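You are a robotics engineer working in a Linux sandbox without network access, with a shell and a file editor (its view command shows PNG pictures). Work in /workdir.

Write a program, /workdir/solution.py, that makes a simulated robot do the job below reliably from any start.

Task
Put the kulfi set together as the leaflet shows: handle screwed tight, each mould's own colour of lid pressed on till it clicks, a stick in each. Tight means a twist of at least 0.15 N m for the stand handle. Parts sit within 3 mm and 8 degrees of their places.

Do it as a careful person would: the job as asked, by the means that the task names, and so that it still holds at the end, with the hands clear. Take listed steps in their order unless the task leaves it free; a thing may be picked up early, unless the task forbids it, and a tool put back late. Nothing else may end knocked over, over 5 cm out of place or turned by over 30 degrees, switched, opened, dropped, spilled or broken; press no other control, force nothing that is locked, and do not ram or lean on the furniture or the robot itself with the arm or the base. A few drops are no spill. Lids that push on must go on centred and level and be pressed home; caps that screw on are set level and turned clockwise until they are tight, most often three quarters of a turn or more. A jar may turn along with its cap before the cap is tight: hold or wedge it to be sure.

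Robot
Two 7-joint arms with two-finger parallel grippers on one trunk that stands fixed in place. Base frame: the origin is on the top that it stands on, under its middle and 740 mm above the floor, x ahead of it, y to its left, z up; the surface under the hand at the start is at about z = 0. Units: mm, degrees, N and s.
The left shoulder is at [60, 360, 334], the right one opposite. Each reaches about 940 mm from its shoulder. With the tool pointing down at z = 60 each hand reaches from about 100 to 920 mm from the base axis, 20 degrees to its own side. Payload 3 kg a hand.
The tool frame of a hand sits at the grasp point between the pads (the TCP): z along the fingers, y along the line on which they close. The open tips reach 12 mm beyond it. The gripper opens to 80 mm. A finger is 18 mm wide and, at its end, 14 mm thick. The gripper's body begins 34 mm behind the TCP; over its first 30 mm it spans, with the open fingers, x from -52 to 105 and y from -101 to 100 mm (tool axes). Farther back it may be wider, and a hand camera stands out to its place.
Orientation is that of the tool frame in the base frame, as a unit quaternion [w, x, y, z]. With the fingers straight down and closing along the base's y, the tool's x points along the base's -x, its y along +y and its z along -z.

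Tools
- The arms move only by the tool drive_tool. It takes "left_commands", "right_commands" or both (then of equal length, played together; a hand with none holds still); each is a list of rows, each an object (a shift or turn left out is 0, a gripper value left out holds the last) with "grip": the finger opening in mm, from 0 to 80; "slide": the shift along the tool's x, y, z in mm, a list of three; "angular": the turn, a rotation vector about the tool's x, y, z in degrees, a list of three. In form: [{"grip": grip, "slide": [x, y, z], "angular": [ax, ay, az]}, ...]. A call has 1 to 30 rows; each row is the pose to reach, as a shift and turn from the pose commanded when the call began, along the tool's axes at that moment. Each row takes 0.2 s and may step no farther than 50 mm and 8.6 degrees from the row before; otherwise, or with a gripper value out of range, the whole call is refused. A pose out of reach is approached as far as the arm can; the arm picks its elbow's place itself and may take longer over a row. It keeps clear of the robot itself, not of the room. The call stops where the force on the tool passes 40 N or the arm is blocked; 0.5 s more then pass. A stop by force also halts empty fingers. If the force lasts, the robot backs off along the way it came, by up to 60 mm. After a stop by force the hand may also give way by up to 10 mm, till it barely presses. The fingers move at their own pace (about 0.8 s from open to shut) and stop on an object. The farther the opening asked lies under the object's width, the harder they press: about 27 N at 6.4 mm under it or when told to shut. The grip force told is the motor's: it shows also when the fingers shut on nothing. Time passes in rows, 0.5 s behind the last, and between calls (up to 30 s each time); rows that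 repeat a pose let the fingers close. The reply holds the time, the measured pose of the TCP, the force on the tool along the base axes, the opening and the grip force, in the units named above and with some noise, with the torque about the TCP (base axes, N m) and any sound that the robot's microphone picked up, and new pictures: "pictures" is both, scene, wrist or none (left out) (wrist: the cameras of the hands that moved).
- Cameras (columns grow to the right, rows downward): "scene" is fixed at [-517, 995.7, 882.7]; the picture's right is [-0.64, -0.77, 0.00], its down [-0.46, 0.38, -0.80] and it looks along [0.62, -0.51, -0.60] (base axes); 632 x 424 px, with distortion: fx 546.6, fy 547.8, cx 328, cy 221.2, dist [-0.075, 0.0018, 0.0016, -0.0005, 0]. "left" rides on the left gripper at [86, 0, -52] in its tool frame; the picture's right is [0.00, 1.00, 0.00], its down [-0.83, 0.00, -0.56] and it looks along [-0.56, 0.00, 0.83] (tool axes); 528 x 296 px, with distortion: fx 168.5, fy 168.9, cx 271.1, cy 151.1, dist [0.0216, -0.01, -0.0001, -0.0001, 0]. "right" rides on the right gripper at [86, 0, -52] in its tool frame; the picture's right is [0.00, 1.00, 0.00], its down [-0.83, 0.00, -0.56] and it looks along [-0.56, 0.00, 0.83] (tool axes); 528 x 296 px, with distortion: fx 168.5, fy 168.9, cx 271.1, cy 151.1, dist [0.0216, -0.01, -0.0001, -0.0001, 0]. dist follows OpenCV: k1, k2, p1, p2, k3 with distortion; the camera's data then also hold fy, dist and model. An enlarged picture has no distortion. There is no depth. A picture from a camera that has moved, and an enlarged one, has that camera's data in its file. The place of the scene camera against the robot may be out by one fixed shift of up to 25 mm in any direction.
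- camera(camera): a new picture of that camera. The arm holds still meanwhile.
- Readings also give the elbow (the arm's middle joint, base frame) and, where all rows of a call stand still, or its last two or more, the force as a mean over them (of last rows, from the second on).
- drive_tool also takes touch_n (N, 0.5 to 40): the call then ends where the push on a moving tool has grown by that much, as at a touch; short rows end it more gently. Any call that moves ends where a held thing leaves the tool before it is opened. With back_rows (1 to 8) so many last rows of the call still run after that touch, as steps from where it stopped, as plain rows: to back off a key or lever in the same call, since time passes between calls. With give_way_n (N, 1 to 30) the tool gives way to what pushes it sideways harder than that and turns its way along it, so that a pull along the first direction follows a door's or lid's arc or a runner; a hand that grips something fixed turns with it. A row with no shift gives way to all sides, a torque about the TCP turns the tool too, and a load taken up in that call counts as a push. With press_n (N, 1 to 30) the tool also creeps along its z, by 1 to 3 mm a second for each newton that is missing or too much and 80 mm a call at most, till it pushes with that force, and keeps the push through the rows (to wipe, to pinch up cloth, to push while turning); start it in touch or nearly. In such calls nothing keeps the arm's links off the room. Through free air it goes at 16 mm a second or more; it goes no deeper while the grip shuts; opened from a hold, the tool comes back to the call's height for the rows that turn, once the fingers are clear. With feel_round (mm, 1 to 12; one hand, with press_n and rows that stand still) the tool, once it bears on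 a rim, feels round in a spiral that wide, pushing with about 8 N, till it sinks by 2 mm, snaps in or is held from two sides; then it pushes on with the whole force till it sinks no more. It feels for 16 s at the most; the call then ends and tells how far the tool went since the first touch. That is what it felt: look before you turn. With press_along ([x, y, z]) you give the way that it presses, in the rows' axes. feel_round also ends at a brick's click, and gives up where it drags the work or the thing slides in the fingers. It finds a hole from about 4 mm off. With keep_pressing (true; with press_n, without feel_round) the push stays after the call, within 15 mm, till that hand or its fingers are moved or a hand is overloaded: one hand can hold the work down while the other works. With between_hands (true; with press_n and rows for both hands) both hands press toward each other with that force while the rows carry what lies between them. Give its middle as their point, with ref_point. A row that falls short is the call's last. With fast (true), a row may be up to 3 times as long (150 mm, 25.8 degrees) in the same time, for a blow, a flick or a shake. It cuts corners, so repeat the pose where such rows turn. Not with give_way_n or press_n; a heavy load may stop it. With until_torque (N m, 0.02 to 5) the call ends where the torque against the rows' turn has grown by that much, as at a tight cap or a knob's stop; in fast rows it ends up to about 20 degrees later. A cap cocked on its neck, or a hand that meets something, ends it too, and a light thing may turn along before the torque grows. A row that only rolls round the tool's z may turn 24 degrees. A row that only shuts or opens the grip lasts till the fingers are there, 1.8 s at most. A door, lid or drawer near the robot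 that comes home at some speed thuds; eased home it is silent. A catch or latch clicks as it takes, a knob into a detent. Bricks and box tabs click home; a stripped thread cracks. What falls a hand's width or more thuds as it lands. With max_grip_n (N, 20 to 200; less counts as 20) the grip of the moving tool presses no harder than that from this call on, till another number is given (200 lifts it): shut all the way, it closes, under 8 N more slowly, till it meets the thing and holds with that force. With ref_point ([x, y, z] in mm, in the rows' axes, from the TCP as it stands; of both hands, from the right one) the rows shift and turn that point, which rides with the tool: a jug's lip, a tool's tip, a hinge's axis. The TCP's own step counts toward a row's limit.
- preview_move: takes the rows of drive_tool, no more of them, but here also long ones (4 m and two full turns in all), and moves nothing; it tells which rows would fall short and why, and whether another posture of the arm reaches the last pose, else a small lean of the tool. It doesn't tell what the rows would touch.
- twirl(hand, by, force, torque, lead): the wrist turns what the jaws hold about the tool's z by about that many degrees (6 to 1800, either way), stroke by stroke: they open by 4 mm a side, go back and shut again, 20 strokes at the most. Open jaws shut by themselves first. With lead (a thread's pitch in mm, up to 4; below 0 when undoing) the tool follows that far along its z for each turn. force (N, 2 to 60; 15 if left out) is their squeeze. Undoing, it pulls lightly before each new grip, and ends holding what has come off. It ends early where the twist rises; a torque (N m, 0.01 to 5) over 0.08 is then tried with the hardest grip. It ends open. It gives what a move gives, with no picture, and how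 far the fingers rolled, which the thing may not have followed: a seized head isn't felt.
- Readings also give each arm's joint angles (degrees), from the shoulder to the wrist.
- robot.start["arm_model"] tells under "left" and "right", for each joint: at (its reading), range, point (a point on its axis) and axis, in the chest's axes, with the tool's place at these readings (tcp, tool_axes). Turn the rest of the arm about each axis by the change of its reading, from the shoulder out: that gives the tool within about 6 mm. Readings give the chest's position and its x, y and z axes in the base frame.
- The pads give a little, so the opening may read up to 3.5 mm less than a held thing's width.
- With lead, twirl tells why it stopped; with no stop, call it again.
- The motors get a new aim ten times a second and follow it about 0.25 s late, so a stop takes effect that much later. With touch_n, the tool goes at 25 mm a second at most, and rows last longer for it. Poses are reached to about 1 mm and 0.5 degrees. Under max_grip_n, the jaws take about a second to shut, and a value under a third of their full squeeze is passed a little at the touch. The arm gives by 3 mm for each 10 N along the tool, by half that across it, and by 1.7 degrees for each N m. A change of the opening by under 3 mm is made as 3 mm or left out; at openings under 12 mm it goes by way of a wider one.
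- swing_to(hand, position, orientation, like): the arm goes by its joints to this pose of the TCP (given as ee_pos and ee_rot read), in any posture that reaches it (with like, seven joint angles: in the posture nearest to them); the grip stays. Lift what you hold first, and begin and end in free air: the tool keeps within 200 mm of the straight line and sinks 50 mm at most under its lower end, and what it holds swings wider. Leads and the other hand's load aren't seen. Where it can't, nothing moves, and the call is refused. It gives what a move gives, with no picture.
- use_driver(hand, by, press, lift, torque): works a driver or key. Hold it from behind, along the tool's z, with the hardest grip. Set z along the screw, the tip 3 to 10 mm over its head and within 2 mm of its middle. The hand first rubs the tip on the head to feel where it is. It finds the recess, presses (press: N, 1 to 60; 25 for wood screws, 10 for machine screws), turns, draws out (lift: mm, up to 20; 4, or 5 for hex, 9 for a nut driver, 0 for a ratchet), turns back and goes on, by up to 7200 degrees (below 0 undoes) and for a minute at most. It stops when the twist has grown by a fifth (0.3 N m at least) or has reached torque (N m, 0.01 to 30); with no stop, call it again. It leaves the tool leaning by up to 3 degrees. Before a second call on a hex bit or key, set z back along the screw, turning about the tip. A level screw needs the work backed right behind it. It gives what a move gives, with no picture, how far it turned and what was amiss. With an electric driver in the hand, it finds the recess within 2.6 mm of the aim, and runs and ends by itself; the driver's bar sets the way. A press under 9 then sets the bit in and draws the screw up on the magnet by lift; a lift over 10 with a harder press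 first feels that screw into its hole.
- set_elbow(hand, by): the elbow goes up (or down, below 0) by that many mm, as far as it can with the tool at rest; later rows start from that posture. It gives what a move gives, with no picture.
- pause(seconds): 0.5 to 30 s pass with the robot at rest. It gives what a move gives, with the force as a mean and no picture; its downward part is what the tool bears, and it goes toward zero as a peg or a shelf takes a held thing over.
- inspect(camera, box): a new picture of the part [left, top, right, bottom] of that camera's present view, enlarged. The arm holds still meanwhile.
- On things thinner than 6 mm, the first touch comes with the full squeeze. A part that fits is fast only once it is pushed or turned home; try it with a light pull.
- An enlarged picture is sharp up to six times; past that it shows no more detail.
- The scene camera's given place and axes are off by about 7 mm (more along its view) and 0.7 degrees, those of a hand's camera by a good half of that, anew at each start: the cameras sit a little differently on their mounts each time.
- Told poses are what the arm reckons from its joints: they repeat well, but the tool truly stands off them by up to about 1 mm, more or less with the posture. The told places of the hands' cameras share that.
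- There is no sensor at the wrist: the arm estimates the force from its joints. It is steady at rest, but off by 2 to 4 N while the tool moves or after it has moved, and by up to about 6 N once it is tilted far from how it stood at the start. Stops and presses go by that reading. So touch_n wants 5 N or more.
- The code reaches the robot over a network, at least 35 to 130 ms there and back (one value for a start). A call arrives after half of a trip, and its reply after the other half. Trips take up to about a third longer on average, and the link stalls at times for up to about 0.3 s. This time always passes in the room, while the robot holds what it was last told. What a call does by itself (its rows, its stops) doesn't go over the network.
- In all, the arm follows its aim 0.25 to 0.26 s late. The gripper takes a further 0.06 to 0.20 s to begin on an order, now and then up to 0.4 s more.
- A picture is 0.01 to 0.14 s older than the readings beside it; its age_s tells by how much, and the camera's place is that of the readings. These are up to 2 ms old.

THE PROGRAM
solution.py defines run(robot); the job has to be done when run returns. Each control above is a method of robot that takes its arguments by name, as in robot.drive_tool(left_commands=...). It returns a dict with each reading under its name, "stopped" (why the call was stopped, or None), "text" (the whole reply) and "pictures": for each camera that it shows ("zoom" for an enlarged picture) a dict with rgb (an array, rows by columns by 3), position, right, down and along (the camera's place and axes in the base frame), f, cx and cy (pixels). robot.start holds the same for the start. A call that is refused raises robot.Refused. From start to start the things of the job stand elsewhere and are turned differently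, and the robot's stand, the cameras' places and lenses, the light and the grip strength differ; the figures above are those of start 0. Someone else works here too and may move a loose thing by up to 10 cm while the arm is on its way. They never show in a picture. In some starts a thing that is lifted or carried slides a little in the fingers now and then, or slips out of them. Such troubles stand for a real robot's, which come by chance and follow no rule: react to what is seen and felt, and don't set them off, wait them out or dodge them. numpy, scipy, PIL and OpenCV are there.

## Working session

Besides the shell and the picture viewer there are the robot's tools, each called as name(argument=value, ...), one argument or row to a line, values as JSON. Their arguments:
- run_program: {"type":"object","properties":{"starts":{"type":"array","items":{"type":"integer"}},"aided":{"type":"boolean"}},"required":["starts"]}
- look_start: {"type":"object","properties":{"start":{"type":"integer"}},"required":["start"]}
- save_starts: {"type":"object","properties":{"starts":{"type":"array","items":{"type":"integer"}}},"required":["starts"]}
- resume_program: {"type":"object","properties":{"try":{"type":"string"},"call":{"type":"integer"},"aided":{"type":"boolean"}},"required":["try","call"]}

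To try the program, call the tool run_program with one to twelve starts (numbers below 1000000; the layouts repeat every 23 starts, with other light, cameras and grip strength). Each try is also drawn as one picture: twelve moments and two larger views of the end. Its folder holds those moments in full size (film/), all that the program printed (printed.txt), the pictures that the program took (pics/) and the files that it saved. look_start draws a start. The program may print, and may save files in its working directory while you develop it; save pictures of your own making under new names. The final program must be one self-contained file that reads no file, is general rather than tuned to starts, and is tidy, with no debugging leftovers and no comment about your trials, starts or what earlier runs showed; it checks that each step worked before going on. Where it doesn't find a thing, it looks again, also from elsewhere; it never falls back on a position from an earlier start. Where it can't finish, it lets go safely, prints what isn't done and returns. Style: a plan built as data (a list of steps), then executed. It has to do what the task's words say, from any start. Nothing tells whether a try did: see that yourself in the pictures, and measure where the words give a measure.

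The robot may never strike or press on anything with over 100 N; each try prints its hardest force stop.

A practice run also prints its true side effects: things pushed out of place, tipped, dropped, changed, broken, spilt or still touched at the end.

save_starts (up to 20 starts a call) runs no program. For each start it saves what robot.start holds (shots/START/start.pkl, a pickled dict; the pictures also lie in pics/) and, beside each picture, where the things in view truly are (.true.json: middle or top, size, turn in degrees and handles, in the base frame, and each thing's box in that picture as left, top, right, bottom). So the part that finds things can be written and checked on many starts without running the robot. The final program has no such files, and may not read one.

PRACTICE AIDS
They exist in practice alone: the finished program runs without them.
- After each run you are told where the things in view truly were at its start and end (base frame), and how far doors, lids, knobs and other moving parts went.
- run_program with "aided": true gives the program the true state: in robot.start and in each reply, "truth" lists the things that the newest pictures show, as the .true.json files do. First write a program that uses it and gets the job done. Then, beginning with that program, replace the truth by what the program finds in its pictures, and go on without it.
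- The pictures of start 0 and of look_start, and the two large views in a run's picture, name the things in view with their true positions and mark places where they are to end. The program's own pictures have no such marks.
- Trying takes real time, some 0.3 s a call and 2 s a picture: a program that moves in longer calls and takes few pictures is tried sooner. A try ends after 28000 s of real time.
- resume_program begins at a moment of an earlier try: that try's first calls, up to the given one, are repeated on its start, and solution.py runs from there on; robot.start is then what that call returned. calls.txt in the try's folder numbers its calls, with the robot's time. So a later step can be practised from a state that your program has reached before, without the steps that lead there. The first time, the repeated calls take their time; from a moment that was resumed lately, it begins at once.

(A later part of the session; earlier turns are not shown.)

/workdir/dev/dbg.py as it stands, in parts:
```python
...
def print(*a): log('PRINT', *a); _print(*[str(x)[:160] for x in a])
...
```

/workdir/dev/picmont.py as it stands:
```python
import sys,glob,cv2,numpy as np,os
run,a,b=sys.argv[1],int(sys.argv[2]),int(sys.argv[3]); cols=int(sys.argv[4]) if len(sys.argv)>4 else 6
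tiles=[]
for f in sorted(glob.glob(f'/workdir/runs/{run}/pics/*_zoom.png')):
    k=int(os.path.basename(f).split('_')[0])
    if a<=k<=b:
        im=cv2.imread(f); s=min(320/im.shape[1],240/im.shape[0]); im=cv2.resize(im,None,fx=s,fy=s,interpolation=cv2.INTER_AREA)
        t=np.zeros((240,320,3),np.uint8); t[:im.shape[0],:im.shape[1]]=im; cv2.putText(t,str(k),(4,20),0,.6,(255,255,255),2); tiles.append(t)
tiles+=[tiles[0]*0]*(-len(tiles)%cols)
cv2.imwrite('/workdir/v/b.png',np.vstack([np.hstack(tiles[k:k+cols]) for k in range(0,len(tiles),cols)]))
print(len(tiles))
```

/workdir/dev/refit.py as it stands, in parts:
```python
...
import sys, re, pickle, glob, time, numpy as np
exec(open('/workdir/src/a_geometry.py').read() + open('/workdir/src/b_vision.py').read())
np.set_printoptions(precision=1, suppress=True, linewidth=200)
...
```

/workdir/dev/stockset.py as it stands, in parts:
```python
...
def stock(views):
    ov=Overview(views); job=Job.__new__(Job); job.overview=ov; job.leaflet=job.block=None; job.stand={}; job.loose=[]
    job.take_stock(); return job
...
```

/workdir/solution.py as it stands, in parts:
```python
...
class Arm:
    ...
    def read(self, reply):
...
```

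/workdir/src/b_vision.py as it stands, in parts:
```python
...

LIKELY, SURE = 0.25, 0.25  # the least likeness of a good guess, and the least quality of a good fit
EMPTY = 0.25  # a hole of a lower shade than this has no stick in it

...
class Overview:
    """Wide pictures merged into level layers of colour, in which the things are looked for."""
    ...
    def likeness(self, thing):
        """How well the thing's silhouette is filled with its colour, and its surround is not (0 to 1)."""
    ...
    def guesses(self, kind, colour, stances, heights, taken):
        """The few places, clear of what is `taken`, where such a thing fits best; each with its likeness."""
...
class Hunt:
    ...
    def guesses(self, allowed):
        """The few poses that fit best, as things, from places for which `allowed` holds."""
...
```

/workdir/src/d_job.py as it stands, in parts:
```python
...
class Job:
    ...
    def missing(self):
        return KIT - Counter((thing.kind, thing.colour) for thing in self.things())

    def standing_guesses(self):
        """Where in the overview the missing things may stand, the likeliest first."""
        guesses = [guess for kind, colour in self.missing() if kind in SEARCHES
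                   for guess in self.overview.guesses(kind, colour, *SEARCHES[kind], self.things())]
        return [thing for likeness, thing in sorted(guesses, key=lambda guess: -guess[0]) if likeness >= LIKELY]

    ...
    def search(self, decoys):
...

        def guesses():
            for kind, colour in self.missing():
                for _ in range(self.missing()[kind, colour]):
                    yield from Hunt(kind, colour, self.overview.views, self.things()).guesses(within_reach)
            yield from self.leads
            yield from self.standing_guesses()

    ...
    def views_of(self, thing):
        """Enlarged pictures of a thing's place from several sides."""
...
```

```bash
cd /workdir; sed -n 44,62p runs/047_start103/log.txt | cut -c1-230; grep -n "descend\|stop row" runs/047_start103/log.txt | sed -n 1,3p; python3 dev/picmont.py 047_start103 44 125 6
```

```text
128   fit8 #85 holder q=0.02 d=[-0.3  0.3  2.6] [-3.3  0.3  2.3] 
128   fit9 #85 holder q=0.05 d=[ 1.2  0.1 -0.2] [ 3.3 -1.6 -0.2] 
128   fit10 #85 holder q=0.07 d=[-1.2 -1.3  3.4] [ 1.1  3.3 -3.7] 
128   fit11 #85 holder q=0.05 d=[-1.3 -1.3  1.5] [-0.3  0.4  2.2] 
128   fit12 #85 holder q=0.05 d=[-0.2 -0.4 -0.2] [ 3.2  3.2 -0.5] 
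128   fit13 #85 holder q=0.10 d=[ 1.5  2.  -2.7] [ 3.3 -4.2 -2.8] 
128   fit14 #85 holder q=0.05 d=[ 1.4  1.  -2.6] [1.1 2.9 1.7] 
128   fit15 #85 holder q=0.05 d=[-0.4 -1.1  2. ] [-0.7 -3.3 -4.2] 
128   fit16 #85 holder q=0.14 d=[ 1.1 -2.4  2.4] [4.4 4.4 3.7] 
128   identify0 holder [184 688 129] lean 87 4 views -> None
128   think 36s before preview_move
164   go [ 68 334 215  31   0   0] cost 0.5 rise 0.0 q=[-63 -28  -5 166  -4  42  34] e652
168   go [ 70 332 215 -21   0   0] cost 0.1 rise 0.0 q=[-55 -28 -17 165 -12  43 -12] e649
171   go [ 71 340 215 -72   0   0] cost 0.8 rise 0.0 q=[-46 -28 -28 164 -19  44 -58] e647
174   go [  71  353  215 -127    0    0] cost 1.5 rise 0.0 q=[ -36  -28  -39  161  -25   45 -108] e643
174   fit17 #97 holder q=0.04 d=[ 1.3 -0.1 -1.5] [ 0.2 -3.1  0.3] 
174   fit18 #97 holder q=0.05 d=[ 0.3 -0.   2.9] [ 1.7  0.1 -2.8] 
174   fit19 #97 holder q=0.06 d=[-0.2 -1.3 -0.3] [-3.3  2.  -3.4] 
174   fit20 #97 holder q=0.06 d=[ 1.7 -1.4  1.2] [ 2.6 -0.8  1.4] 
31:78   descend -1.7
137:413   descend -1.1
141:429   #178 stop row 20:  [] z 70.9 F [-0.3, -1.4, 1.1] gap 25.1
18
```

View /workdir/v/b.png

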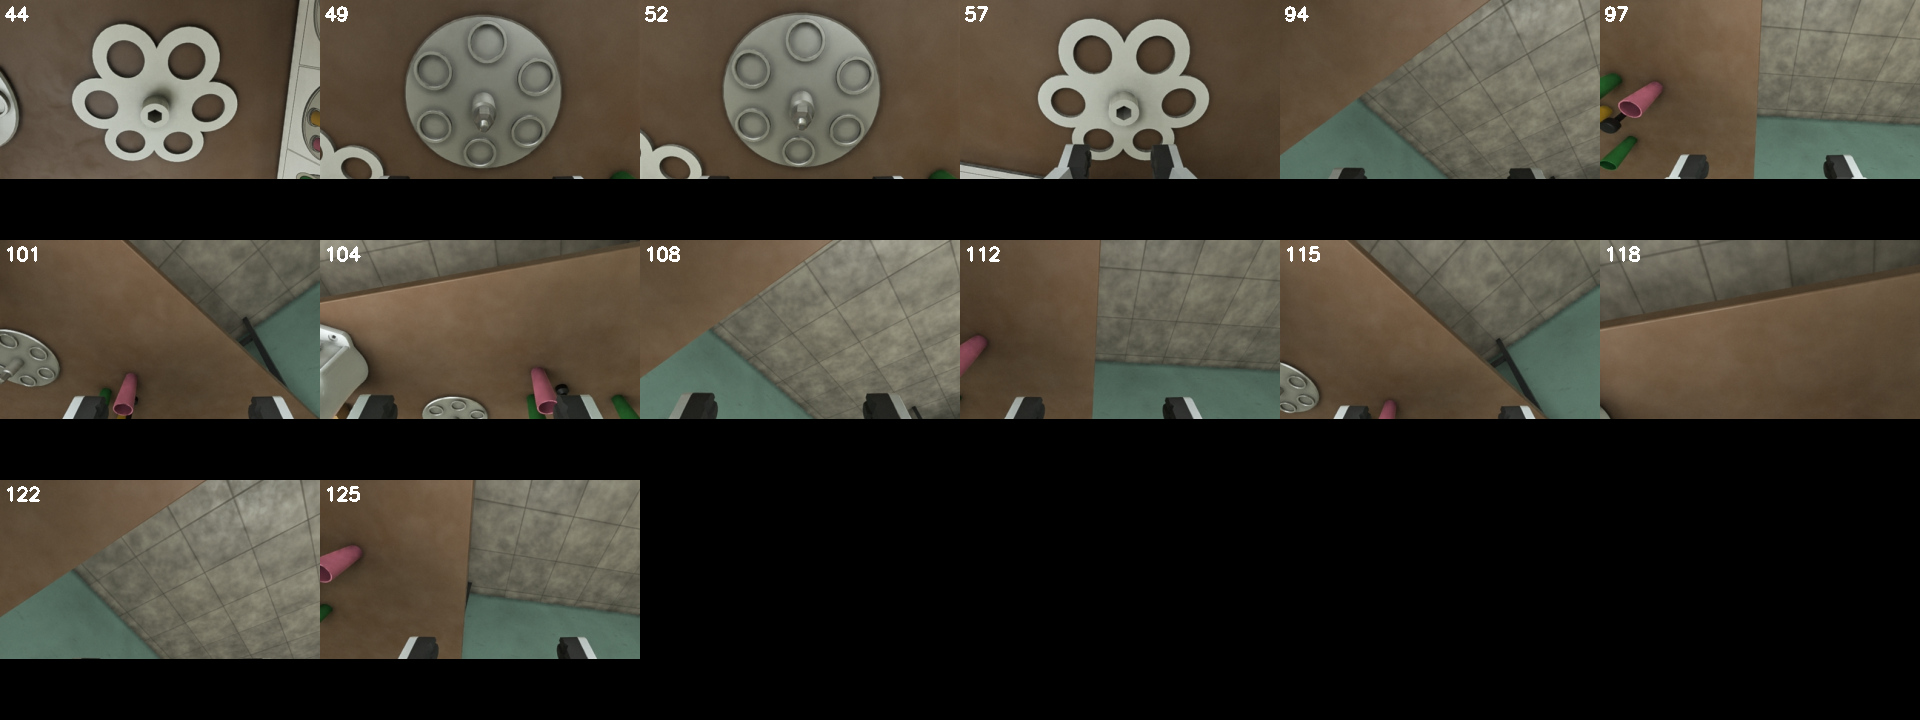

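```bash
cd /workdir; grep -n "identify\|check_stock" runs/047_start103/log.txt | cut -c1-200; python3 - <<'EOF'
p='src/d_job.py'; s=open(p).read()
s=s.replace('''    def standing_guesses(self):
''','''    def standing_guesses(self, least=LIKELY):
''')
s=s.replace("key=lambda guess: -guess[0]) if likeness >= LIKELY]","key=lambda guess: -guess[0]) if likeness >= least]")
s=s.replace('''        def guesses():
            for kind, colour in self.missing():
''','''        def guesses():
            yield from self.standing_guesses(PLAIN)
            for kind, colour in self.missing():
''')
open(p,'w').write(s)
p='src/b_vision.py'; s=open(p).read()
s=s.replace("LIKELY, SURE = 0.25, 0.25  # the least likeness of a good guess, and the least quality of a good fit\n","LIKELY, PLAIN = 0.25, 0.7  # the least likeness of a good guess, and of one that is plain to see\nSURE = 0.25  # the least quality of a good fit\n")
open(p,'w').write(s)
EOF
dev/build final; cat > /tmp/c.py <<'EOF'
import sys; sys.path.insert(0,'/workdir/dev')
from stockset import *
job=stock(views_of('047_start103',6)); job.loose=[t for t in job.loose if t.kind!='holder']
job.overview=Overview(views_of('047_start103',6,6)); print([(str(t),t.place,job.overview.likeness(t)) for t in job.standing_guesses(PLAIN)])
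EOF
python3 /tmp/c.py; time TAIL=4 timeout 280 dev/mockall 3 7 11; diff old/final2/solution.py solution.py
```

```text
39:111   check_stock 2 missing {('holder', 'white'): 1} l-(656,-26) bw(39,174) bw(356,350) ly(168,27) lp(84,57) lp(213,228) lg(252,123) lg(264,9) mg(459,507) ly(147,123) mg(618,615) my(564,528) my(645
53:128   identify0 holder [184 688 129] lean 87 4 views -> None
68:174   identify1 holder [183 683  82] lean 79 4 views -> None
83:220   identify2 holder [162 721 126] lean 60 4 views -> None
98:266   identify3 holder [201 708 114] lean 75 4 views -> None
105:312   identify4 holder [356 350  55] lean 0 4 views -> None
119:333   identify5 holder [459 153  12] lean 0 4 views -> None
128:378   identify6 holder [414  63  11] lean 0 4 views -> holder [416  65  11] lean 0
280:883   check_stock 3 missing {('mould', 'yellow'): 1} l-(656,-26) bw(39,174) bw(444,335) ly(168,27) lp(84,57) lp(213,228) lg(252,123) lg(264,9) ly(147,123)
288:904   identify7 yellow mould [421 497  19] lean 92 4 views -> yellow mould [421 500  16] lean 86
1862 src/all.py
[('holder', array([414.,  66.,   0.]), np.float32(0.756689))]
FAIL 7 3 start the handle on its stud | the handle cannot be taken | handle [126. 480.  14.] stance 1 head -10 r=137 near [('arm foot', 21), ('arm heel', 50)]
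7 t=1781 cpu=72 worst 4.8 at calibrate the camera rows 5671 stand [372. 594.   0.] {'slips': 10, 'set': 10, 'room': 5, 'slide': 4, 'fail': 1, 'bent': np.int64(3)} {}
11 t=1636 cpu=58 worst 4.4 at calibrate the camera rows 5192 stand [474. 258.   0.] {'slips': 9, 'set': 9, 'room': 2, 'slide': 3, 'fail': 0, 'bent': np.int64(5)} {}
324c324,325
< LIKELY, SURE = 0.25, 0.25  # the least likeness of a good guess, and the least quality of a good fit
---
> LIKELY, PLAIN = 0.25, 0.7  # the least likeness of a good guess, and of one that is plain to see
> SURE = 0.25  # the least quality of a good fit
503c504
<     """How well each pixel matches a colour (0 to 1), judged against the table's colour."""
---
>     """How well each pixel matches a colour (0 to 1), judged against the table's. Glare bleaches wood and pink."""
504a506
>     full_red, full_green, full_blue = np.moveaxis(ramp(image, 244, 253), -1, 0)
506a509
>     tan = np.maximum(ramp(0.4 * light - v, 0.1, 0.2), full_green * (1 - full_blue))
508c511
<         'pink': ramp(u + v, 0.12, 0.24),
---
>         'pink': np.maximum(ramp(u + v, 0.12, 0.24), 0.6 * full_red * full_blue),
513c516
<         'wood': ramp(0.4 * light - v, 0.1, 0.2) * ramp(u, -0.2, -0.12) * (1 - yellow),
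---
>         'wood': tan * np.maximum(ramp(u, -0.2, -0.12), full_red) * (1 - yellow),
705c708,712
<     trials = [guess.T] + [thing.T @ end for thing in hunted for end in shape.stances[:1 if kind == 'stick' else 3:2]]
---
>     ends = shape.stances[:1 if kind == 'stick' else 3:2]
>     trials = [guess.T] + [thing.T @ end for thing in hunted for end in ends]
>     if kind in ('mould', 'handle'):  # from above, their height and which end is up are easily mistaken
>         steep = [thing for thing in [guess, *hunted[:1]] if abs(thing.T[2, 2]) > 0.8]
>         trials += [pose(thing.middle * (1, 1, 0)) @ end for thing in steep for end in ends]
1163,1164c1170,1171
<     def look_over(self, target, distance, yaws=(0, -30, 30, -60, 60, -90), tilts=(0, 15, 30, 45)):
<         """Put the camera at a distance from the target, facing it."""
---
>     def look_over(self, target, distance, yaws=(0, -30, 30, -60, 60, -90), tilts=(0, 15, 30, 45), earlier=()):
>         """Put the camera at a distance from the target, facing it; if possible, away from the `earlier` views."""
1170c1177
<         self.go(ranked(ways))
---
>         self.go(sorted(ranked(ways), key=lambda way: sum(norm(moved(way.T, EYE) - view.eye) < 70 for view in earlier)))
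1218c1225
<     def standing_guesses(self):
---
>     def standing_guesses(self, least=LIKELY):
1222c1229
<         return [thing for likeness, thing in sorted(guesses, key=lambda guess: -guess[0]) if likeness >= LIKELY]
---
>         return [thing for likeness, thing in sorted(guesses, key=lambda guess: -guess[0]) if likeness >= least]
1265a1273
>             yield from self.standing_guesses(PLAIN)
1288c1296
<                 self.look_over(thing.middle, 210, yaws)
---
>                 self.look_over(thing.middle, 210, yaws, (0, 15, 30, 45, 55), views)
real	1m49.585s
user	3m21.287s
sys	0m1.640s
```

run_program(
  starts=[81,59,60,153,85,86,87,111,89,113,91,125],
)

```text
start 81: the program ran to its end; ended at 1106 s after 658 calls; force stops 1, the hardest at 40 N; side effects: none; picture: runs/048_start81/film.png
truly, at the start (base frame, mm): kulfi stand base middle [263.0, 397.0, 37.0], turned -83.0 degrees; mould holder middle [456.0, 383.0, 11.0], turned -89.0 degrees; kulfi mould middle [132.0, 589.0, 43.0], turned -111.0 degrees; kulfi mould middle [375.0, 524.0, 43.0], turned -110.0 degrees; kulfi mould middle [271.0, 638.0, 43.0], turned -119.0 degrees; kulfi mould middle [299.0, 542.0, 43.0], turned -76.0 degrees; bamboo stick middle [125.0, 13.0, 67.0], turned -70.0 degrees; kulfi mould middle [281.0, 719.0, 43.0], turned -107.0 degrees; bamboo stick middle [137.0, -19.0, 67.0], turned -70.0 degrees; kulfi mould middle [351.0, 615.0, 43.0], turned -52.0 degrees; bamboo stick middle [149.0, -50.0, 67.0], turned -70.0 degrees; stand handle middle [59.0, 594.0, 44.0], turned -68.0 degrees; mould lid middle [173.0, 202.0, 10.0], turned -64.0 degrees; mould lid middle [307.0, 247.0, 10.0], turned -79.0 degrees; mould lid middle [283.0, 173.0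, 10.0], turned -63.0 degrees; mould lid middle [247.0, 8.0, 10.0], turned -99.0 degrees
truly, at the end (base frame, mm): kulfi stand base middle [436.0, 421.0, 37.0], turned -85.0 degrees; mould holder middle [437.0, 422.0, 55.0], turned -85.0 degrees; kulfi mould middle [431.0, 477.0, 49.0], turned -105.0 degrees; bamboo stick middle [390.0, 389.0, 72.0], turned 18.0 degrees; kulfi mould middle [385.0, 446.0, 49.0], turned -135.0 degrees; bamboo stick middle [384.0, 445.0, 73.0], turned 37.0 degrees; kulfi mould middle [391.0, 389.0, 49.0], turned 109.0 degrees; bamboo stick middle [431.0, 477.0, 73.0], turned 106.0 degrees; kulfi mould middle [441.0, 366.0, 49.0], turned -136.0 degrees; bamboo stick middle [481.0, 453.0, 73.0], turned 65.0 degrees; kulfi mould middle [486.0, 398.0, 49.0], turned -138.0 degrees; bamboo stick middle [441.0, 366.0, 73.0], turned -48.0 degrees; kulfi mould middle [481.0, 453.0, 49.0], turned -11.0 degrees; bamboo stick middle [486.0, 398.0, 73.0], turned 8.0 degrees; stand handle middle [436.0, 421.0, 110.0], turned -163.0 degrees; mould lid middle [431.0, 477.0, 91.0], turned 19.0 degrees
slide the base clear of the arm: the stand is not where it was
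The kulfi set is put together.

start 59: the program ran to its end; ended at 1054 s after 624 calls; force stops 0; side effects: none; picture: runs/048_start59/film.png
truly, at the start (base frame, mm): kulfi stand base middle [252.0, 170.0, 37.0], turned -70.0 degrees; mould holder middle [464.0, 162.0, 11.0], turned -88.0 degrees; kulfi mould middle [213.0, 307.0, 43.0], turned -86.0 degrees; bamboo stick middle [90.0, -75.0, 67.0], turned -65.0 degrees; kulfi mould middle [286.0, 375.0, 43.0], turned -111.0 degrees; bamboo stick middle [104.0, -106.0, 67.0], turned -65.0 degrees; kulfi mould middle [361.0, 353.0, 43.0], turned -127.0 degrees; bamboo stick middle [119.0, -137.0, 67.0], turned -65.0 degrees; kulfi mould middle [431.0, 454.0, 43.0], turned -105.0 degrees; bamboo stick middle [133.0, -168.0, 67.0], turned -65.0 degrees; kulfi mould middle [139.0, 508.0, 43.0], turned -69.0 degrees; bamboo stick middle [147.0, -199.0, 67.0], turned -65.0 degrees; kulfi mould middle [253.0, 453.0, 43.0], turned -91.0 degrees; bamboo stick middle [161.0, -230.0, 67.0], turned -65.0 degrees; stand handle middle [188.0, 422.0, 44.0], turned -51.0 degrees; mould lid middle [370.0, -12.0, 10.0], turned -86.0 degrees
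truly, at the end (base frame, mm): kulfi stand base middle [384.0, 139.0, 37.0], turned -67.0 degrees; mould holder middle [384.0, 139.0, 55.0], turned -68.0 degrees; kulfi mould middle [361.0, 191.0, 49.0], turned -32.0 degrees; bamboo stick middle [439.0, 132.0, 73.0], turned 115.0 degrees; kulfi mould middle [439.0, 131.0, 49.0], turned -100.0 degrees; bamboo stick middle [404.0, 89.0, 73.0], turned -28.0 degrees; kulfi mould middle [418.0, 183.0, 49.0], turned -135.0 degrees; bamboo stick middle [418.0, 183.0, 73.0], turned 62.0 degrees; kulfi mould middle [405.0, 88.0, 49.0], turned 138.0 degrees; bamboo stick middle [361.0, 191.0, 73.0], turned -25.0 degrees; kulfi mould middle [328.0, 146.0, 49.0], turned 91.0 degrees; bamboo stick middle [328.0, 146.0, 73.0], turned 24.0 degrees; kulfi mould middle [350.0, 95.0, 49.0], turned -176.0 degrees; bamboo stick middle [350.0, 95.0, 73.0], turned 61.0 degrees; stand handle middle [384.0, 139.0, 110.0], turned 3.0 degrees; mould lid middle [361.0, 191.0, 91.0], turned -66.0 degrees
stand a green mould in seat 5: the arm stopped: stopped in row 22 (left hand): the arm was blocked (arm near the robot's body); the commanded pose is now the measured one
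The kulfi set is put together.

start 60: the program ran to its end; ended at 1031 s after 606 calls; force stops 0; side effects: none; picture: runs/048_start60/film.png
truly, at the start (base frame, mm): kulfi stand base middle [251.0, 143.0, 37.0], turned -80.0 degrees; mould holder middle [460.0, 160.0, 11.0], turned -78.0 degrees; kulfi mould middle [284.0, 378.0, 43.0], turned -117.0 degrees; kulfi mould middle [408.0, 347.0, 43.0], turned -53.0 degrees; kulfi mould middle [402.0, 467.0, 43.0], turned -99.0 degrees; kulfi mould middle [304.0, 453.0, 43.0], turned -63.0 degrees; kulfi mould middle [164.0, 436.0, 43.0], turned -126.0 degrees; kulfi mould middle [485.0, 506.0, 43.0], turned -68.0 degrees; stand handle middle [181.0, 340.0, 44.0], turned -103.0 degrees; mould lid middle [329.0, -1.0, 10.0], turned -73.0 degrees; mould lid middle [466.0, -69.0, 10.0], turned -74.0 degrees; mould lid middle [253.0, -110.0, 10.0], turned -59.0 degrees; mould lid middle [216.0, -288.0, 10.0], turned -85.0 degrees; mould lid middle [360.0, -81.0, 10.0], turned -124.0 degrees; leaflet middle [677.0, 156.0, 133.0], turned -89.0 degrees
truly, at the end (base frame, mm): kulfi stand base middle [380.0, 139.0, 37.0], turned -80.0 degrees; mould holder middle [380.0, 139.0, 55.0], turned -80.0 degrees; kulfi mould middle [370.0, 195.0, 49.0], turned -82.0 degrees; bamboo stick middle [388.0, 85.0, 73.0], turned -82.0 degrees; kulfi mould middle [432.0, 119.0, 49.0], turned -23.0 degrees; bamboo stick middle [432.0, 118.0, 73.0], turned -29.0 degrees; kulfi mould middle [337.0, 104.0, 49.0], turned 169.0 degrees; bamboo stick middle [422.0, 175.0, 73.0], turned 36.0 degrees; kulfi mould middle [388.0, 84.0, 49.0], turned -120.0 degrees; bamboo stick middle [371.0, 195.0, 73.0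], turned -75.0 degrees; kulfi mould middle [327.0, 159.0, 49.0], turned 45.0 degrees; bamboo stick middle [327.0, 158.0, 73.0], turned -170.0 degrees; kulfi mould middle [422.0, 175.0, 49.0], turned -124.0 degrees; bamboo stick middle [337.0, 103.0, 73.0], turned 43.0 degrees; stand handle middle [380.0, 139.0, 110.0], turned -89.0 degrees; mould lid middle [388.0, 84.0, 91.0], turned -49.0 degrees
The kulfi set is put together.

start 153: the program ran to its end; ended at 1633 s after 997 calls; force stops 0; side effects: none; picture: runs/048_start153/film.png
truly, at the start (base frame, mm): kulfi stand base middle [248.0, 185.0, 37.0], turned -104.0 degrees; mould holder middle [448.0, 136.0, 11.0], turned -83.0 degrees; kulfi mould middle [190.0, 423.0, 43.0], turned -124.0 degrees; kulfi mould middle [470.0, 361.0, 43.0], turned -66.0 degrees; kulfi mould middle [322.0, 441.0, 43.0], turned -57.0 degrees; kulfi mould middle [272.0, 511.0, 43.0], turned -59.0 degrees; bamboo stick middle [99.0, -166.0, 67.0], turned -107.0 degrees; kulfi mould middle [164.0, 579.0, 43.0], turned -81.0 degrees; bamboo stick middle [89.0, -199.0, 67.0], turned -107.0 degrees; kulfi mould middle [454.0, 538.0, 43.0], turned -111.0 degrees; bamboo stick middle [79.0, -231.0, 67.0], turned -107.0 degrees; stand handle middle [211.0, 489.0, 44.0], turned -103.0 degrees; mould lid middle [268.0, 11.0, 10.0], turned -87.0 degrees; mould lid middle [424.0, -19.0, 10.0], turned -104.0 degrees; mould lid middle [350.0, -9.0, 10.0], turned -84.0 degrees; mould lid middle [259.0, -73.0, 10.0], turned -73.0 degrees
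truly, at the end (base frame, mm): kulfi stand base middle [378.0, 136.0, 37.0], turned -102.0 degrees; mould holder middle [378.0, 136.0, 55.0], turned -102.0 degrees; kulfi mould middle [390.0, 191.0, 49.0], turned 180.0 degrees; bamboo stick middle [366.0, 82.0, 73.0], turned -101.0 degrees; kulfi mould middle [419.0, 98.0, 49.0], turned -54.0 degrees; kulfi mould middle [325.0, 119.0, 49.0], turned -174.0 degrees; kulfi mould middle [365.0, 82.0, 49.0], turned -35.0 degrees; kulfi mould middle [336.0, 174.0, 49.0], turned -105.0 degrees; bamboo stick middle [336.0, 175.0, 73.0], turned -105.0 degrees; kulfi mould middle [431.0, 154.0, 49.0], turned 171.0 degrees; bamboo stick middle [326.0, 120.0, 72.0], turned -145.0 degrees; stand handle middle [378.0, 136.0, 110.0], turned -167.0 degrees; mould lid middle [390.0, 191.0, 91.0], turned -59.0 degrees; mould lid middle [336.0, 174.0, 91.0], turned 112.0 degrees; mould lid middle [325.0, 119.0, 91.0], turned 153.0 degrees; mould lid middle [365.0, 82.0, 91.0], turned -67.0 degrees
stand a pink mould in seat 1: the arm stopped: stopped in row 10 (left hand): the held thing left the tool; the commanded pose is now the measured one
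press a yellow lid on mould 6: the arm stopped: stopped in row 15 (left hand): the held thing left the tool; the commanded pose is now the measured one
press a yellow lid on mould 6: the yellow lid is not where it was
press a yellow lid on mould 6: the yellow lid is not where it was
press a yellow lid on mould 6: the yellow lid is not in the fingers
press a yellow lid on mould 6: the arm stopped: stopped in row 6 (left hand): the held thing left the tool; the commanded pose is now the measured one
put a stick in lid 6: the fingers met something over the stick
The kulfi set is put together.

start 85: the program ran to its end; ended at 1018 s after 592 calls; force stops 0; side effects: none; picture: runs/048_start85/film.png
truly, at the start (base frame, mm): kulfi stand base middle [220.0, 337.0, 37.0], turned -102.0 degrees; mould holder middle [434.0, 390.0, 11.0], turned -95.0 degrees; kulfi mould middle [212.0, 563.0, 43.0], turned -60.0 degrees; bamboo stick middle [183.0, 87.0, 67.0], turned -101.0 degrees; kulfi mould middle [325.0, 558.0, 43.0], turned -87.0 degrees; bamboo stick middle [176.0, 53.0, 67.0], turned -101.0 degrees; kulfi mould middle [400.0, 575.0, 43.0], turned -87.0 degrees; bamboo stick middle [169.0, 20.0, 67.0], turned -101.0 degrees; kulfi mould middle [355.0, 670.0, 43.0], turned -111.0 degrees; bamboo stick middle [163.0, -14.0, 67.0], turned -101.0 degrees; kulfi mould middle [225.0, 758.0, 43.0], turned -104.0 degrees; bamboo stick middle [156.0, -47.0, 67.0], turned -101.0 degrees; kulfi mould middle [371.0, 741.0, 43.0], turned -119.0 degrees; bamboo stick middle [150.0, -80.0, 67.0], turned -101.0 degrees; stand handle middle [82.0, 556.0, 44.0], turned -118.0 degrees; mould lid middle [238.0, 176.0, 10.0], turned -91.0 degrees
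truly, at the end (base frame, mm): kulfi stand base middle [432.0, 455.0, 37.0], turned -104.0 degrees; mould holder middle [432.0, 455.0, 55.0], turned -104.0 degrees; kulfi mould middle [445.0, 509.0, 49.0], turned -7.0 degrees; bamboo stick middle [378.0, 439.0, 73.0], turned -27.0 degrees; kulfi mould middle [391.0, 493.0, 49.0], turned -34.0 degrees; bamboo stick middle [391.0, 493.0, 73.0], turned -58.0 degrees; kulfi mould middle [378.0, 439.0, 49.0], turned 37.0 degrees; bamboo stick middle [419.0, 402.0, 73.0], turned 42.0 degrees; kulfi mould middle [419.0, 401.0, 49.0], turned 157.0 degrees; bamboo stick middle [473.0, 417.0, 73.0], turned -56.0 degrees; kulfi mould middle [472.0, 417.0, 49.0], turned -165.0 degrees; bamboo stick middle [485.0, 470.0, 73.0], turned -1.0 degrees; kulfi mould middle [485.0, 471.0, 49.0], turned -96.0 degrees; bamboo stick middle [445.0, 510.0, 73.0], turned 56.0 degrees; stand handle middle [432.0, 455.0, 110.0], turned -168.0 degrees; mould lid middle [445.0, 509.0, 91.0], turned -40.0 degrees
The kulfi set is put together.

start 86: the program ran to its end; ended at 1124 s after 651 calls; force stops 0; side effects: none; picture: runs/048_start86/film.png
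truly, at the start (base frame, mm): kulfi stand base middle [253.0, 158.0, 37.0], turned -77.0 degrees; mould holder middle [454.0, 127.0, 11.0], turned -83.0 degrees; kulfi mould middle [292.0, 359.0, 43.0], turned -99.0 degrees; bamboo stick middle [191.0, -25.0, 67.0], turned -96.0 degrees; kulfi mould middle [409.0, 441.0, 43.0], turned -87.0 degrees; bamboo stick middle [187.0, -59.0, 67.0], turned -96.0 degrees; kulfi mould middle [253.0, 474.0, 43.0], turned -111.0 degrees; bamboo stick middle [184.0, -93.0, 67.0], turned -96.0 degrees; kulfi mould middle [332.0, 471.0, 43.0], turned -98.0 degrees; bamboo stick middle [180.0, -126.0, 67.0], turned -96.0 degrees; kulfi mould middle [406.0, 525.0, 43.0], turned -60.0 degrees; bamboo stick middle [176.0, -160.0, 67.0], turned -96.0 degrees; kulfi mould middle [403.0, 617.0, 43.0], turned -125.0 degrees; bamboo stick middle [173.0, -194.0, 67.0], turned -96.0 degrees; stand handle middle [184.0, 452.0, 44.0], turned -115.0 degrees; mould lid middle [277.0, -40.0, 10.0], turned -69.0 degrees
truly, at the end (base frame, mm): kulfi stand base middle [363.0, 105.0, 37.0], turned -75.0 degrees; mould holder middle [364.0, 105.0, 55.0], turned -75.0 degrees; kulfi mould middle [349.0, 159.0, 49.0], turned -29.0 degrees; bamboo stick middle [378.0, 52.0, 73.0], turned -70.0 degrees; kulfi mould middle [309.0, 120.0, 49.0], turned 126.0 degrees; bamboo stick middle [417.0, 91.0, 73.0], turned -24.0 degrees; kulfi mould middle [324.0, 66.0, 49.0], turned 150.0 degrees; bamboo stick middle [402.0, 145.0, 73.0], turned 18.0 degrees; kulfi mould middle [378.0, 51.0, 49.0], turned -140.0 degrees; bamboo stick middle [349.0, 159.0, 73.0], turned -65.0 degrees; kulfi mould middle [417.0, 91.0, 49.0], turned -68.0 degrees; bamboo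 stick middle [309.0, 121.0, 73.0], turned -30.0 degrees; kulfi mould middle [402.0, 145.0, 49.0], turned 174.0 degrees; bamboo stick middle [324.0, 66.0, 73.0], turned -130.0 degrees; stand handle middle [363.0, 105.0, 110.0], turned -172.0 degrees; mould lid middle [349.0, 159.0, 91.0], turned 66.0 degrees
stand a pink mould in seat 4: there is no way there
The kulfi set is put together.

start 87: the program ran to its end; ended at 1179 s after 716 calls; force stops 0; side effects: none; picture: runs/048_start87/film.png
truly, at the start (base frame, mm): kulfi stand base middle [259.0, 328.0, 37.0], turned -99.0 degrees; mould holder middle [471.0, 421.0, 11.0], turned -81.0 degrees; kulfi mould middle [278.0, 504.0, 43.0], turned -97.0 degrees; bamboo stick middle [135.0, 89.0, 67.0], turned -79.0 degrees; kulfi mould middle [388.0, 578.0, 43.0], turned -119.0 degrees; bamboo stick middle [141.0, 55.0, 67.0], turned -79.0 degrees; bamboo stick middle [148.0, 22.0, 67.0], turned -79.0 degrees; kulfi mould middle [255.0, 597.0, 43.0], turned -89.0 degrees; bamboo stick middle [154.0, -12.0, 67.0], turned -79.0 degrees; bamboo stick middle [160.0, -45.0, 67.0], turned -79.0 degrees; kulfi mould middle [327.0, 688.0, 43.0], turned -60.0 degrees; bamboo stick middle [167.0, -78.0, 67.0], turned -79.0 degrees; mould lid middle [271.0, 145.0, 10.0], turned -104.0 degrees; mould lid middle [371.0, 189.0, 10.0], turned -109.0 degrees; mould lid middle [237.0, 68.0, 10.0], turned -86.0 degrees; mould lid middle [268.0, -81.0, 10.0], turned -80.0 degrees
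truly, at the end (base frame, mm): kulfi stand base middle [427.0, 458.0, 37.0], turned -98.0 degrees; mould holder middle [427.0, 458.0, 55.0], turned -98.0 degrees; kulfi mould middle [435.0, 513.0, 49.0], turned 9.0 degrees; bamboo stick middle [376.0, 438.0, 73.0], turned 14.0 degrees; kulfi mould middle [382.0, 493.0, 49.0], turned -73.0 degrees; bamboo stick middle [382.0, 492.0, 73.0], turned 109.0 degrees; kulfi mould middle [479.0, 479.0, 49.0], turned -132.0 degrees; bamboo stick middle [435.0, 514.0, 73.0], turned 88.0 degrees; kulfi mould middle [420.0, 404.0, 49.0], turned -174.0 degrees; bamboo stick middle [479.0, 480.0, 73.0], turned 24.0 degrees; kulfi mould middle [472.0, 425.0, 49.0], turned -164.0 degrees; bamboo stick middle [472.0, 425.0, 73.0], turned 3.0 degrees; kulfi mould middle [375.0, 437.0, 49.0], turned 178.0 degrees; bamboo stick middle [419.0, 404.0, 73.0], turned -60.0 degrees; stand handle middle [427.0, 458.0, 110.0], turned -76.0 degrees; mould lid middle [435.0, 513.0, 91.0], turned 2.0 degrees
slide the base clear of the arm: the stand is not where it was
stand a pink mould in seat 4: the pink mould is not in the fingers
press a yellow lid on mould 3: the arm stopped: stopped in row 6 (left hand): the held thing left the tool; the commanded pose is now the measured one
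The kulfi set is put together.

start 111: the program ran to its end; ended at 1122 s after 672 calls; force stops 0; side effects: none; picture: runs/048_start111/film.png
truly, at the start (base frame, mm): kulfi stand base middle [229.0, 209.0, 37.0], turned -78.0 degrees; mould holder middle [456.0, 126.0, 11.0], turned -69.0 degrees; kulfi mould middle [275.0, 355.0, 43.0], turned -89.0 degrees; kulfi mould middle [385.0, 394.0, 43.0], turned -83.0 degrees; bamboo stick middle [123.0, -63.0, 67.0], turned -69.0 degrees; kulfi mould middle [156.0, 515.0, 43.0], turned -114.0 degrees; bamboo stick middle [135.0, -94.0, 67.0], turned -69.0 degrees; kulfi mould middle [429.0, 522.0, 43.0], turned -64.0 degrees; bamboo stick middle [148.0, -126.0, 67.0], turned -69.0 degrees; kulfi mould middle [292.0, 518.0, 43.0], turned -64.0 degrees; bamboo stick middle [160.0, -158.0, 67.0], turned -69.0 degrees; kulfi mould middle [308.0, 603.0, 43.0], turned -97.0 degrees; bamboo stick middle [172.0, -189.0, 67.0], turned -69.0 degrees; stand handle middle [201.0, 410.0, 44.0], turned -118.0 degrees; mould lid middle [194.0, 41.0, 10.0], turned -90.0 degrees; mould lid middle [304.0, -21.0, 10.0], turned -85.0 degrees
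truly, at the end (base frame, mm): kulfi stand base middle [365.0, 129.0, 37.0], turned -76.0 degrees; mould holder middle [365.0, 129.0, 55.0], turned -76.0 degrees; kulfi mould middle [350.0, 183.0, 49.0], turned -67.0 degrees; kulfi mould middle [418.0, 114.0, 49.0], turned -53.0 degrees; bamboo stick middle [378.0, 76.0, 73.0], turned -42.0 degrees; kulfi mould middle [324.0, 90.0, 49.0], turned 124.0 degrees; bamboo stick middle [350.0, 183.0, 73.0], turned -35.0 degrees; kulfi mould middle [378.0, 75.0, 49.0], turned -113.0 degrees; kulfi mould middle [311.0, 145.0, 49.0], turned 127.0 degrees; bamboo stick middle [311.0, 145.0, 73.0], turned -7.0 degrees; kulfi mould middle [404.0, 169.0, 49.0], turned 165.0 degrees; bamboo stick middle [325.0, 90.0, 73.0], turned 36.0 degrees; stand handle middle [365.0, 129.0, 110.0], turned -125.0 degrees; mould lid middle [350.0, 183.0, 91.0], turned -15.0 degrees; mould lid middle [311.0, 145.0, 91.0], turned -174.0 degrees; mould lid middle [324.0, 90.0, 91.0], turned -59.0 degrees
stand a yellow mould in seat 3: the arm stopped: stopped in row 8 (left hand): the held thing left the tool; the commanded pose is now the measured one
stand a pink mould in seat 4: the arm stopped: stopped in row 5 (left hand): the held thing left the tool; the commanded pose is now the measured one
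The kulfi set is put together.

start 89: the program ran to its end; ended at 1037 s after 660 calls; force stops 0; side effects: none; picture: runs/048_start89/film.png
truly, at the start (base frame, mm): kulfi stand base middle [253.0, 318.0, 37.0], turned -105.0 degrees; mould holder middle [461.0, 360.0, 11.0], turned -78.0 degrees; bamboo stick middle [193.0, 89.0, 67.0], turned -101.0 degrees; kulfi mould middle [324.0, 577.0, 43.0], turned -87.0 degrees; bamboo stick middle [186.0, 56.0, 67.0], turned -101.0 degrees; kulfi mould middle [254.0, 620.0, 43.0], turned -82.0 degrees; bamboo stick middle [179.0, 22.0, 67.0], turned -101.0 degrees; kulfi mould middle [336.0, 669.0, 43.0], turned -86.0 degrees; bamboo stick middle [173.0, -11.0, 67.0], turned -101.0 degrees; kulfi mould middle [167.0, 780.0, 43.0], turned -64.0 degrees; bamboo stick middle [166.0, -44.0, 67.0], turned -101.0 degrees; kulfi mould middle [477.0, 680.0, 43.0], turned -94.0 degrees; bamboo stick middle [159.0, -78.0, 67.0], turned -101.0 degrees; mould lid middle [264.0, 118.0, 10.0], turned -90.0 degrees; mould lid middle [355.0, 161.0, 10.0], turned -91.0 degrees; mould lid middle [268.0, 34.0, 10.0], turned -90.0 degrees
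truly, at the end (base frame, mm): kulfi stand base middle [410.0, 494.0, 37.0], turned -110.0 degrees; mould holder middle [410.0, 495.0, 55.0], turned -110.0 degrees; kulfi mould middle [429.0, 546.0, 49.0], turned -20.0 degrees; bamboo stick middle [353.0, 486.0, 73.0], turned -19.0 degrees; kulfi mould middle [373.0, 537.0, 49.0], turned -41.0 degrees; bamboo stick middle [373.0, 538.0, 73.0], turned -56.0 degrees; kulfi mould middle [354.0, 486.0, 49.0], turned -102.0 degrees; bamboo stick middle [390.0, 443.0, 73.0], turned 30.0 degrees; kulfi mould middle [390.0, 443.0, 49.0], turned 175.0 degrees; bamboo stick middle [445.0, 452.0, 73.0], turned -58.0 degrees; kulfi mould middle [445.0, 452.0, 49.0], turned -140.0 degrees; bamboo stick middle [465.0, 503.0, 73.0], turned -4.0 degrees; kulfi mould middle [465.0, 503.0, 49.0], turned -65.0 degrees; bamboo stick middle [429.0, 547.0, 73.0], turned 46.0 degrees; stand handle middle [410.0, 494.0, 110.0], turned -108.0 degrees; mould lid middle [429.0, 546.0, 91.0], turned 97.0 degrees
put a stick in lid 1: the stick cannot be taken
The kulfi set is put together.

start 113: the program ran to its end; ended at 974 s after 570 calls; force stops 0; side effects: none; picture: runs/048_start113/film.png
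truly, at the start (base frame, mm): kulfi stand base middle [262.0, 204.0, 37.0], turned -89.0 degrees; mould holder middle [460.0, 270.0, 11.0], turned -83.0 degrees; kulfi mould middle [325.0, 430.0, 43.0], turned -103.0 degrees; bamboo stick middle [116.0, 8.0, 67.0], turned -94.0 degrees; kulfi mould middle [392.0, 413.0, 43.0], turned -92.0 degrees; bamboo stick middle [113.0, -26.0, 67.0], turned -94.0 degrees; kulfi mould middle [296.0, 498.0, 43.0], turned -102.0 degrees; bamboo stick middle [111.0, -60.0, 67.0], turned -94.0 degrees; kulfi mould middle [307.0, 564.0, 43.0], turned -93.0 degrees; bamboo stick middle [109.0, -94.0, 67.0], turned -94.0 degrees; bamboo stick middle [107.0, -128.0, 67.0], turned -94.0 degrees; kulfi mould middle [409.0, 610.0, 43.0], turned -77.0 degrees; bamboo stick middle [105.0, -162.0, 67.0], turned -94.0 degrees; mould lid middle [222.0, 16.0, 10.0], turned -80.0 degrees; mould lid middle [436.0, 116.0, 10.0], turned -105.0 degrees; mould lid middle [297.0, 70.0, 10.0], turned -125.0 degrees
truly, at the end (base frame, mm): kulfi stand base middle [432.0, 267.0, 37.0], turned -91.0 degrees; mould holder middle [432.0, 267.0, 55.0], turned -151.0 degrees; kulfi mould middle [432.0, 322.0, 49.0], turned -50.0 degrees; bamboo stick middle [384.0, 241.0, 73.0], turned 63.0 degrees; kulfi mould middle [479.0, 237.0, 49.0], turned -81.0 degrees; bamboo stick middle [384.0, 295.0, 73.0], turned -54.0 degrees; kulfi mould middle [383.0, 241.0, 49.0], turned 142.0 degrees; bamboo stick middle [481.0, 292.0, 73.0], turned -3.0 degrees; kulfi mould middle [431.0, 212.0, 49.0], turned 176.0 degrees; bamboo stick middle [479.0, 237.0, 73.0], turned -34.0 degrees; kulfi mould middle [385.0, 296.0, 49.0], turned -84.0 degrees; bamboo stick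 middle [430.0, 212.0, 73.0], turned -59.0 degrees; kulfi mould middle [481.0, 293.0, 49.0], turned -156.0 degrees; bamboo stick middle [432.0, 322.0, 73.0], turned -59.0 degrees; stand handle middle [432.0, 267.0, 110.0], turned -119.0 degrees; mould lid middle [432.0, 322.0, 91.0], turned 10.0 degrees
The kulfi set is put together.

start 91: the program ran to its end; ended at 1082 s after 666 calls; force stops 0; side effects: none; picture: runs/048_start91/film.png
truly, at the start (base frame, mm): kulfi stand base middle [246.0, 252.0, 37.0], turned -72.0 degrees; mould holder middle [446.0, 260.0, 11.0], turned -88.0 degrees; kulfi mould middle [180.0, 495.0, 43.0], turned -96.0 degrees; bamboo stick middle [179.0, 76.0, 67.0], turned -99.0 degrees; kulfi mould middle [433.0, 441.0, 43.0], turned -121.0 degrees; bamboo stick middle [173.0, 42.0, 67.0], turned -99.0 degrees; kulfi mould middle [247.0, 486.0, 43.0], turned -118.0 degrees; bamboo stick middle [168.0, 8.0, 67.0], turned -99.0 degrees; kulfi mould middle [239.0, 573.0, 43.0], turned -121.0 degrees; bamboo stick middle [163.0, -25.0, 67.0], turned -99.0 degrees; kulfi mould middle [332.0, 545.0, 43.0], turned -127.0 degrees; bamboo stick middle [158.0, -59.0, 67.0], turned -99.0 degrees; kulfi mould middle [341.0, 611.0, 43.0], turned -73.0 degrees; bamboo stick middle [152.0, -92.0, 67.0], turned -99.0 degrees; mould lid middle [325.0, 87.0, 10.0], turned -103.0 degrees; mould lid middle [414.0, 46.0, 10.0], turned -90.0 degrees
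truly, at the end (base frame, mm): kulfi stand base middle [425.0, 204.0, 37.0], turned -69.0 degrees; mould holder middle [425.0, 204.0, 55.0], turned -69.0 degrees; kulfi mould middle [404.0, 257.0, 49.0], turned -94.0 degrees; kulfi mould middle [479.0, 195.0, 49.0], turned -89.0 degrees; bamboo stick middle [443.0, 151.0, 73.0], turned -84.0 degrees; kulfi mould middle [388.0, 161.0, 49.0], turned 154.0 degrees; kulfi mould middle [443.0, 152.0, 49.0], turned -177.0 degrees; kulfi mould middle [369.0, 213.0, 49.0], turned 95.0 degrees; bamboo stick middle [369.0, 213.0, 73.0], turned -31.0 degrees; kulfi mould middle [460.0, 248.0, 49.0], turned -94.0 degrees; bamboo stick middle [389.0, 162.0, 73.0], turned -122.0 degrees; stand handle middle [425.0, 204.0, 110.0], turned 159.0 degrees; mould lid middle [404.0, 257.0, 91.0], turned -138.0 degrees; mould lid middle [369.0, 213.0, 91.0], turned 168.0 degrees; mould lid middle [388.0, 161.0, 91.0], turned -56.0 degrees; mould lid middle [443.0, 152.0, 91.0], turned -16.0 degrees
seat the holder on the base: the arm stopped: stopped in row 8 (left hand): the held thing left the tool; the commanded pose is now the measured one
stand a green mould in seat 5: the arm stopped: stopped in row 22 (left hand): the held thing left the tool; the commanded pose is now the measured one
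The kulfi set is put together.

start 125: the program ran to its end; ended at 1317 s after 773 calls; force stops 0; side effects: none; picture: runs/048_start125/film.png
truly, at the start (base frame, mm): kulfi stand base middle [280.0, 317.0, 37.0], turned -105.0 degrees; mould holder middle [351.0, 70.0, 11.0], turned -137.0 degrees; kulfi mould middle [434.0, 405.0, 43.0], turned -148.0 degrees; bamboo stick middle [38.0, 221.0, 67.0], turned -126.0 degrees; kulfi mould middle [522.0, 368.0, 43.0], turned -168.0 degrees; bamboo stick middle [18.0, 194.0, 67.0], turned -126.0 degrees; kulfi mould middle [416.0, 573.0, 43.0], turned -139.0 degrees; bamboo stick middle [-2.0, 166.0, 67.0], turned -126.0 degrees; kulfi mould middle [468.0, 478.0, 43.0], turned -113.0 degrees; bamboo stick middle [-22.0, 139.0, 67.0], turned -126.0 degrees; kulfi mould middle [494.0, 598.0, 43.0], turned -168.0 degrees; bamboo stick middle [-42.0, 111.0, 67.0], turned -126.0 degrees; kulfi mould middle [565.0, 461.0, 43.0], turned -161.0 degrees; bamboo stick middle [-62.0, 84.0, 67.0], turned -126.0 degrees; stand handle middle [332.0, 607.0, 44.0], turned -103.0 degrees; mould lid middle [173.0, 181.0, 10.0], turned -132.0 degrees
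truly, at the end (base frame, mm): kulfi stand base middle [448.0, 283.0, 37.0], turned -106.0 degrees; mould holder middle [449.0, 283.0, 55.0], turned -106.0 degrees; kulfi mould middle [463.0, 338.0, 49.0], turned -134.0 degrees; bamboo stick middle [395.0, 269.0, 73.0], turned -174.0 degrees; kulfi mould middle [487.0, 243.0, 49.0], turned -162.0 degrees; bamboo stick middle [408.0, 323.0, 73.0], turned 27.0 degrees; kulfi mould middle [395.0, 269.0, 49.0], turned 92.0 degrees; bamboo stick middle [503.0, 297.0, 73.0], turned -95.0 degrees; kulfi mould middle [434.0, 230.0, 49.0], turned 169.0 degrees; bamboo stick middle [487.0, 243.0, 73.0], turned -5.0 degrees; kulfi mould middle [408.0, 323.0, 49.0], turned -118.0 degrees; bamboo stick middle [464.0, 337.0, 73.0], turned 3.0 degrees; kulfi mould middle [502.0, 296.0, 49.0], turned -107.0 degrees; bamboo stick middle [434.0, 230.0, 73.0], turned 0.0 degrees; stand handle middle [448.0, 283.0, 110.0], turned -124.0 degrees; mould lid middle [434.0, 230.0, 91.0], turned -173.0 degrees
press a yellow lid on mould 6: the arm stopped: stopped in row 13 (left hand): the held thing left the tool; the commanded pose is now the measured one
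put a stick in lid 4: the arm stopped: stopped in row 11 (left hand): the held thing left the tool; the commanded pose is now the measured one
The kulfi set is put together.
```

```bash
cd /workdir; cmp solution.py src/all.py && cmp solution.py runs/048_start81/solution.py && mkdir -p old/final3 && cp solution.py src/[abcd]_*.py old/final3/; cat dev/endmont2.py; python3 dev/endmont2.py 048; ls runs/048_start153/film
```

```text
import sys,glob,cv2,numpy as np,os
tiles=[]
for d in sorted(glob.glob(f'/workdir/runs/{sys.argv[1]}_start*')):
    F=sorted(glob.glob(d+'/film/*.png'))
    im=cv2.imread(F[-1]); print(d,im.shape,F[-1])
    t=cv2.resize(im,(500,int(500*im.shape[0]/im.shape[1])),interpolation=cv2.INTER_AREA); cv2.putText(t,d.split('start')[-1],(4,20),0,.6,(255,255,255),2); tiles.append(t)
tiles+=[tiles[0]*0]*(-len(tiles)%4)
cv2.imwrite('/workdir/v/b.png',np.vstack([np.hstack(tiles[k:k+4]) for k in range(0,len(tiles),4)]))
/workdir/runs/048_start111 (400, 640, 3) /workdir/runs/048_start111/film/11_1122s.png
/workdir/runs/048_start113 (400, 640, 3) /workdir/runs/048_start113/film/11_974s.png
/workdir/runs/048_start125 (400, 640, 3) /workdir/runs/048_start125/film/11_1317s.png
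/workdir/runs/048_start153 (400, 640, 3) /workdir/runs/048_start153/film/11_1633s.png
/workdir/runs/048_start59 (400, 640, 3) /workdir/runs/048_start59/film/11_1054s.png
/workdir/runs/048_start60 (400, 640, 3) /workdir/runs/048_start60/film/11_1031s.png
/workdir/runs/048_start81 (400, 640, 3) /workdir/runs/048_start81/film/11_1106s.png
/workdir/runs/048_start85 (400, 640, 3) /workdir/runs/048_start85/film/11_1018s.png
/workdir/runs/048_start86 (400, 640, 3) /workdir/runs/048_start86/film/11_1124s.png
/workdir/runs/048_start87 (400, 640, 3) /workdir/runs/048_start87/film/11_1179s.png
/workdir/runs/048_start89 (400, 640, 3) /workdir/runs/048_start89/film/11_1037s.png
/workdir/runs/048_start91 (400, 640, 3) /workdir/runs/048_start91/film/11_1082s.png
00_0s.png
01_52s.png
02_103s.png
03_147s.png
04_239s.png
05_374s.png
06_574s.png
07_750s.png
08_926s.png
09_1083s.png
10_1338s.png
11_1633s.png
```

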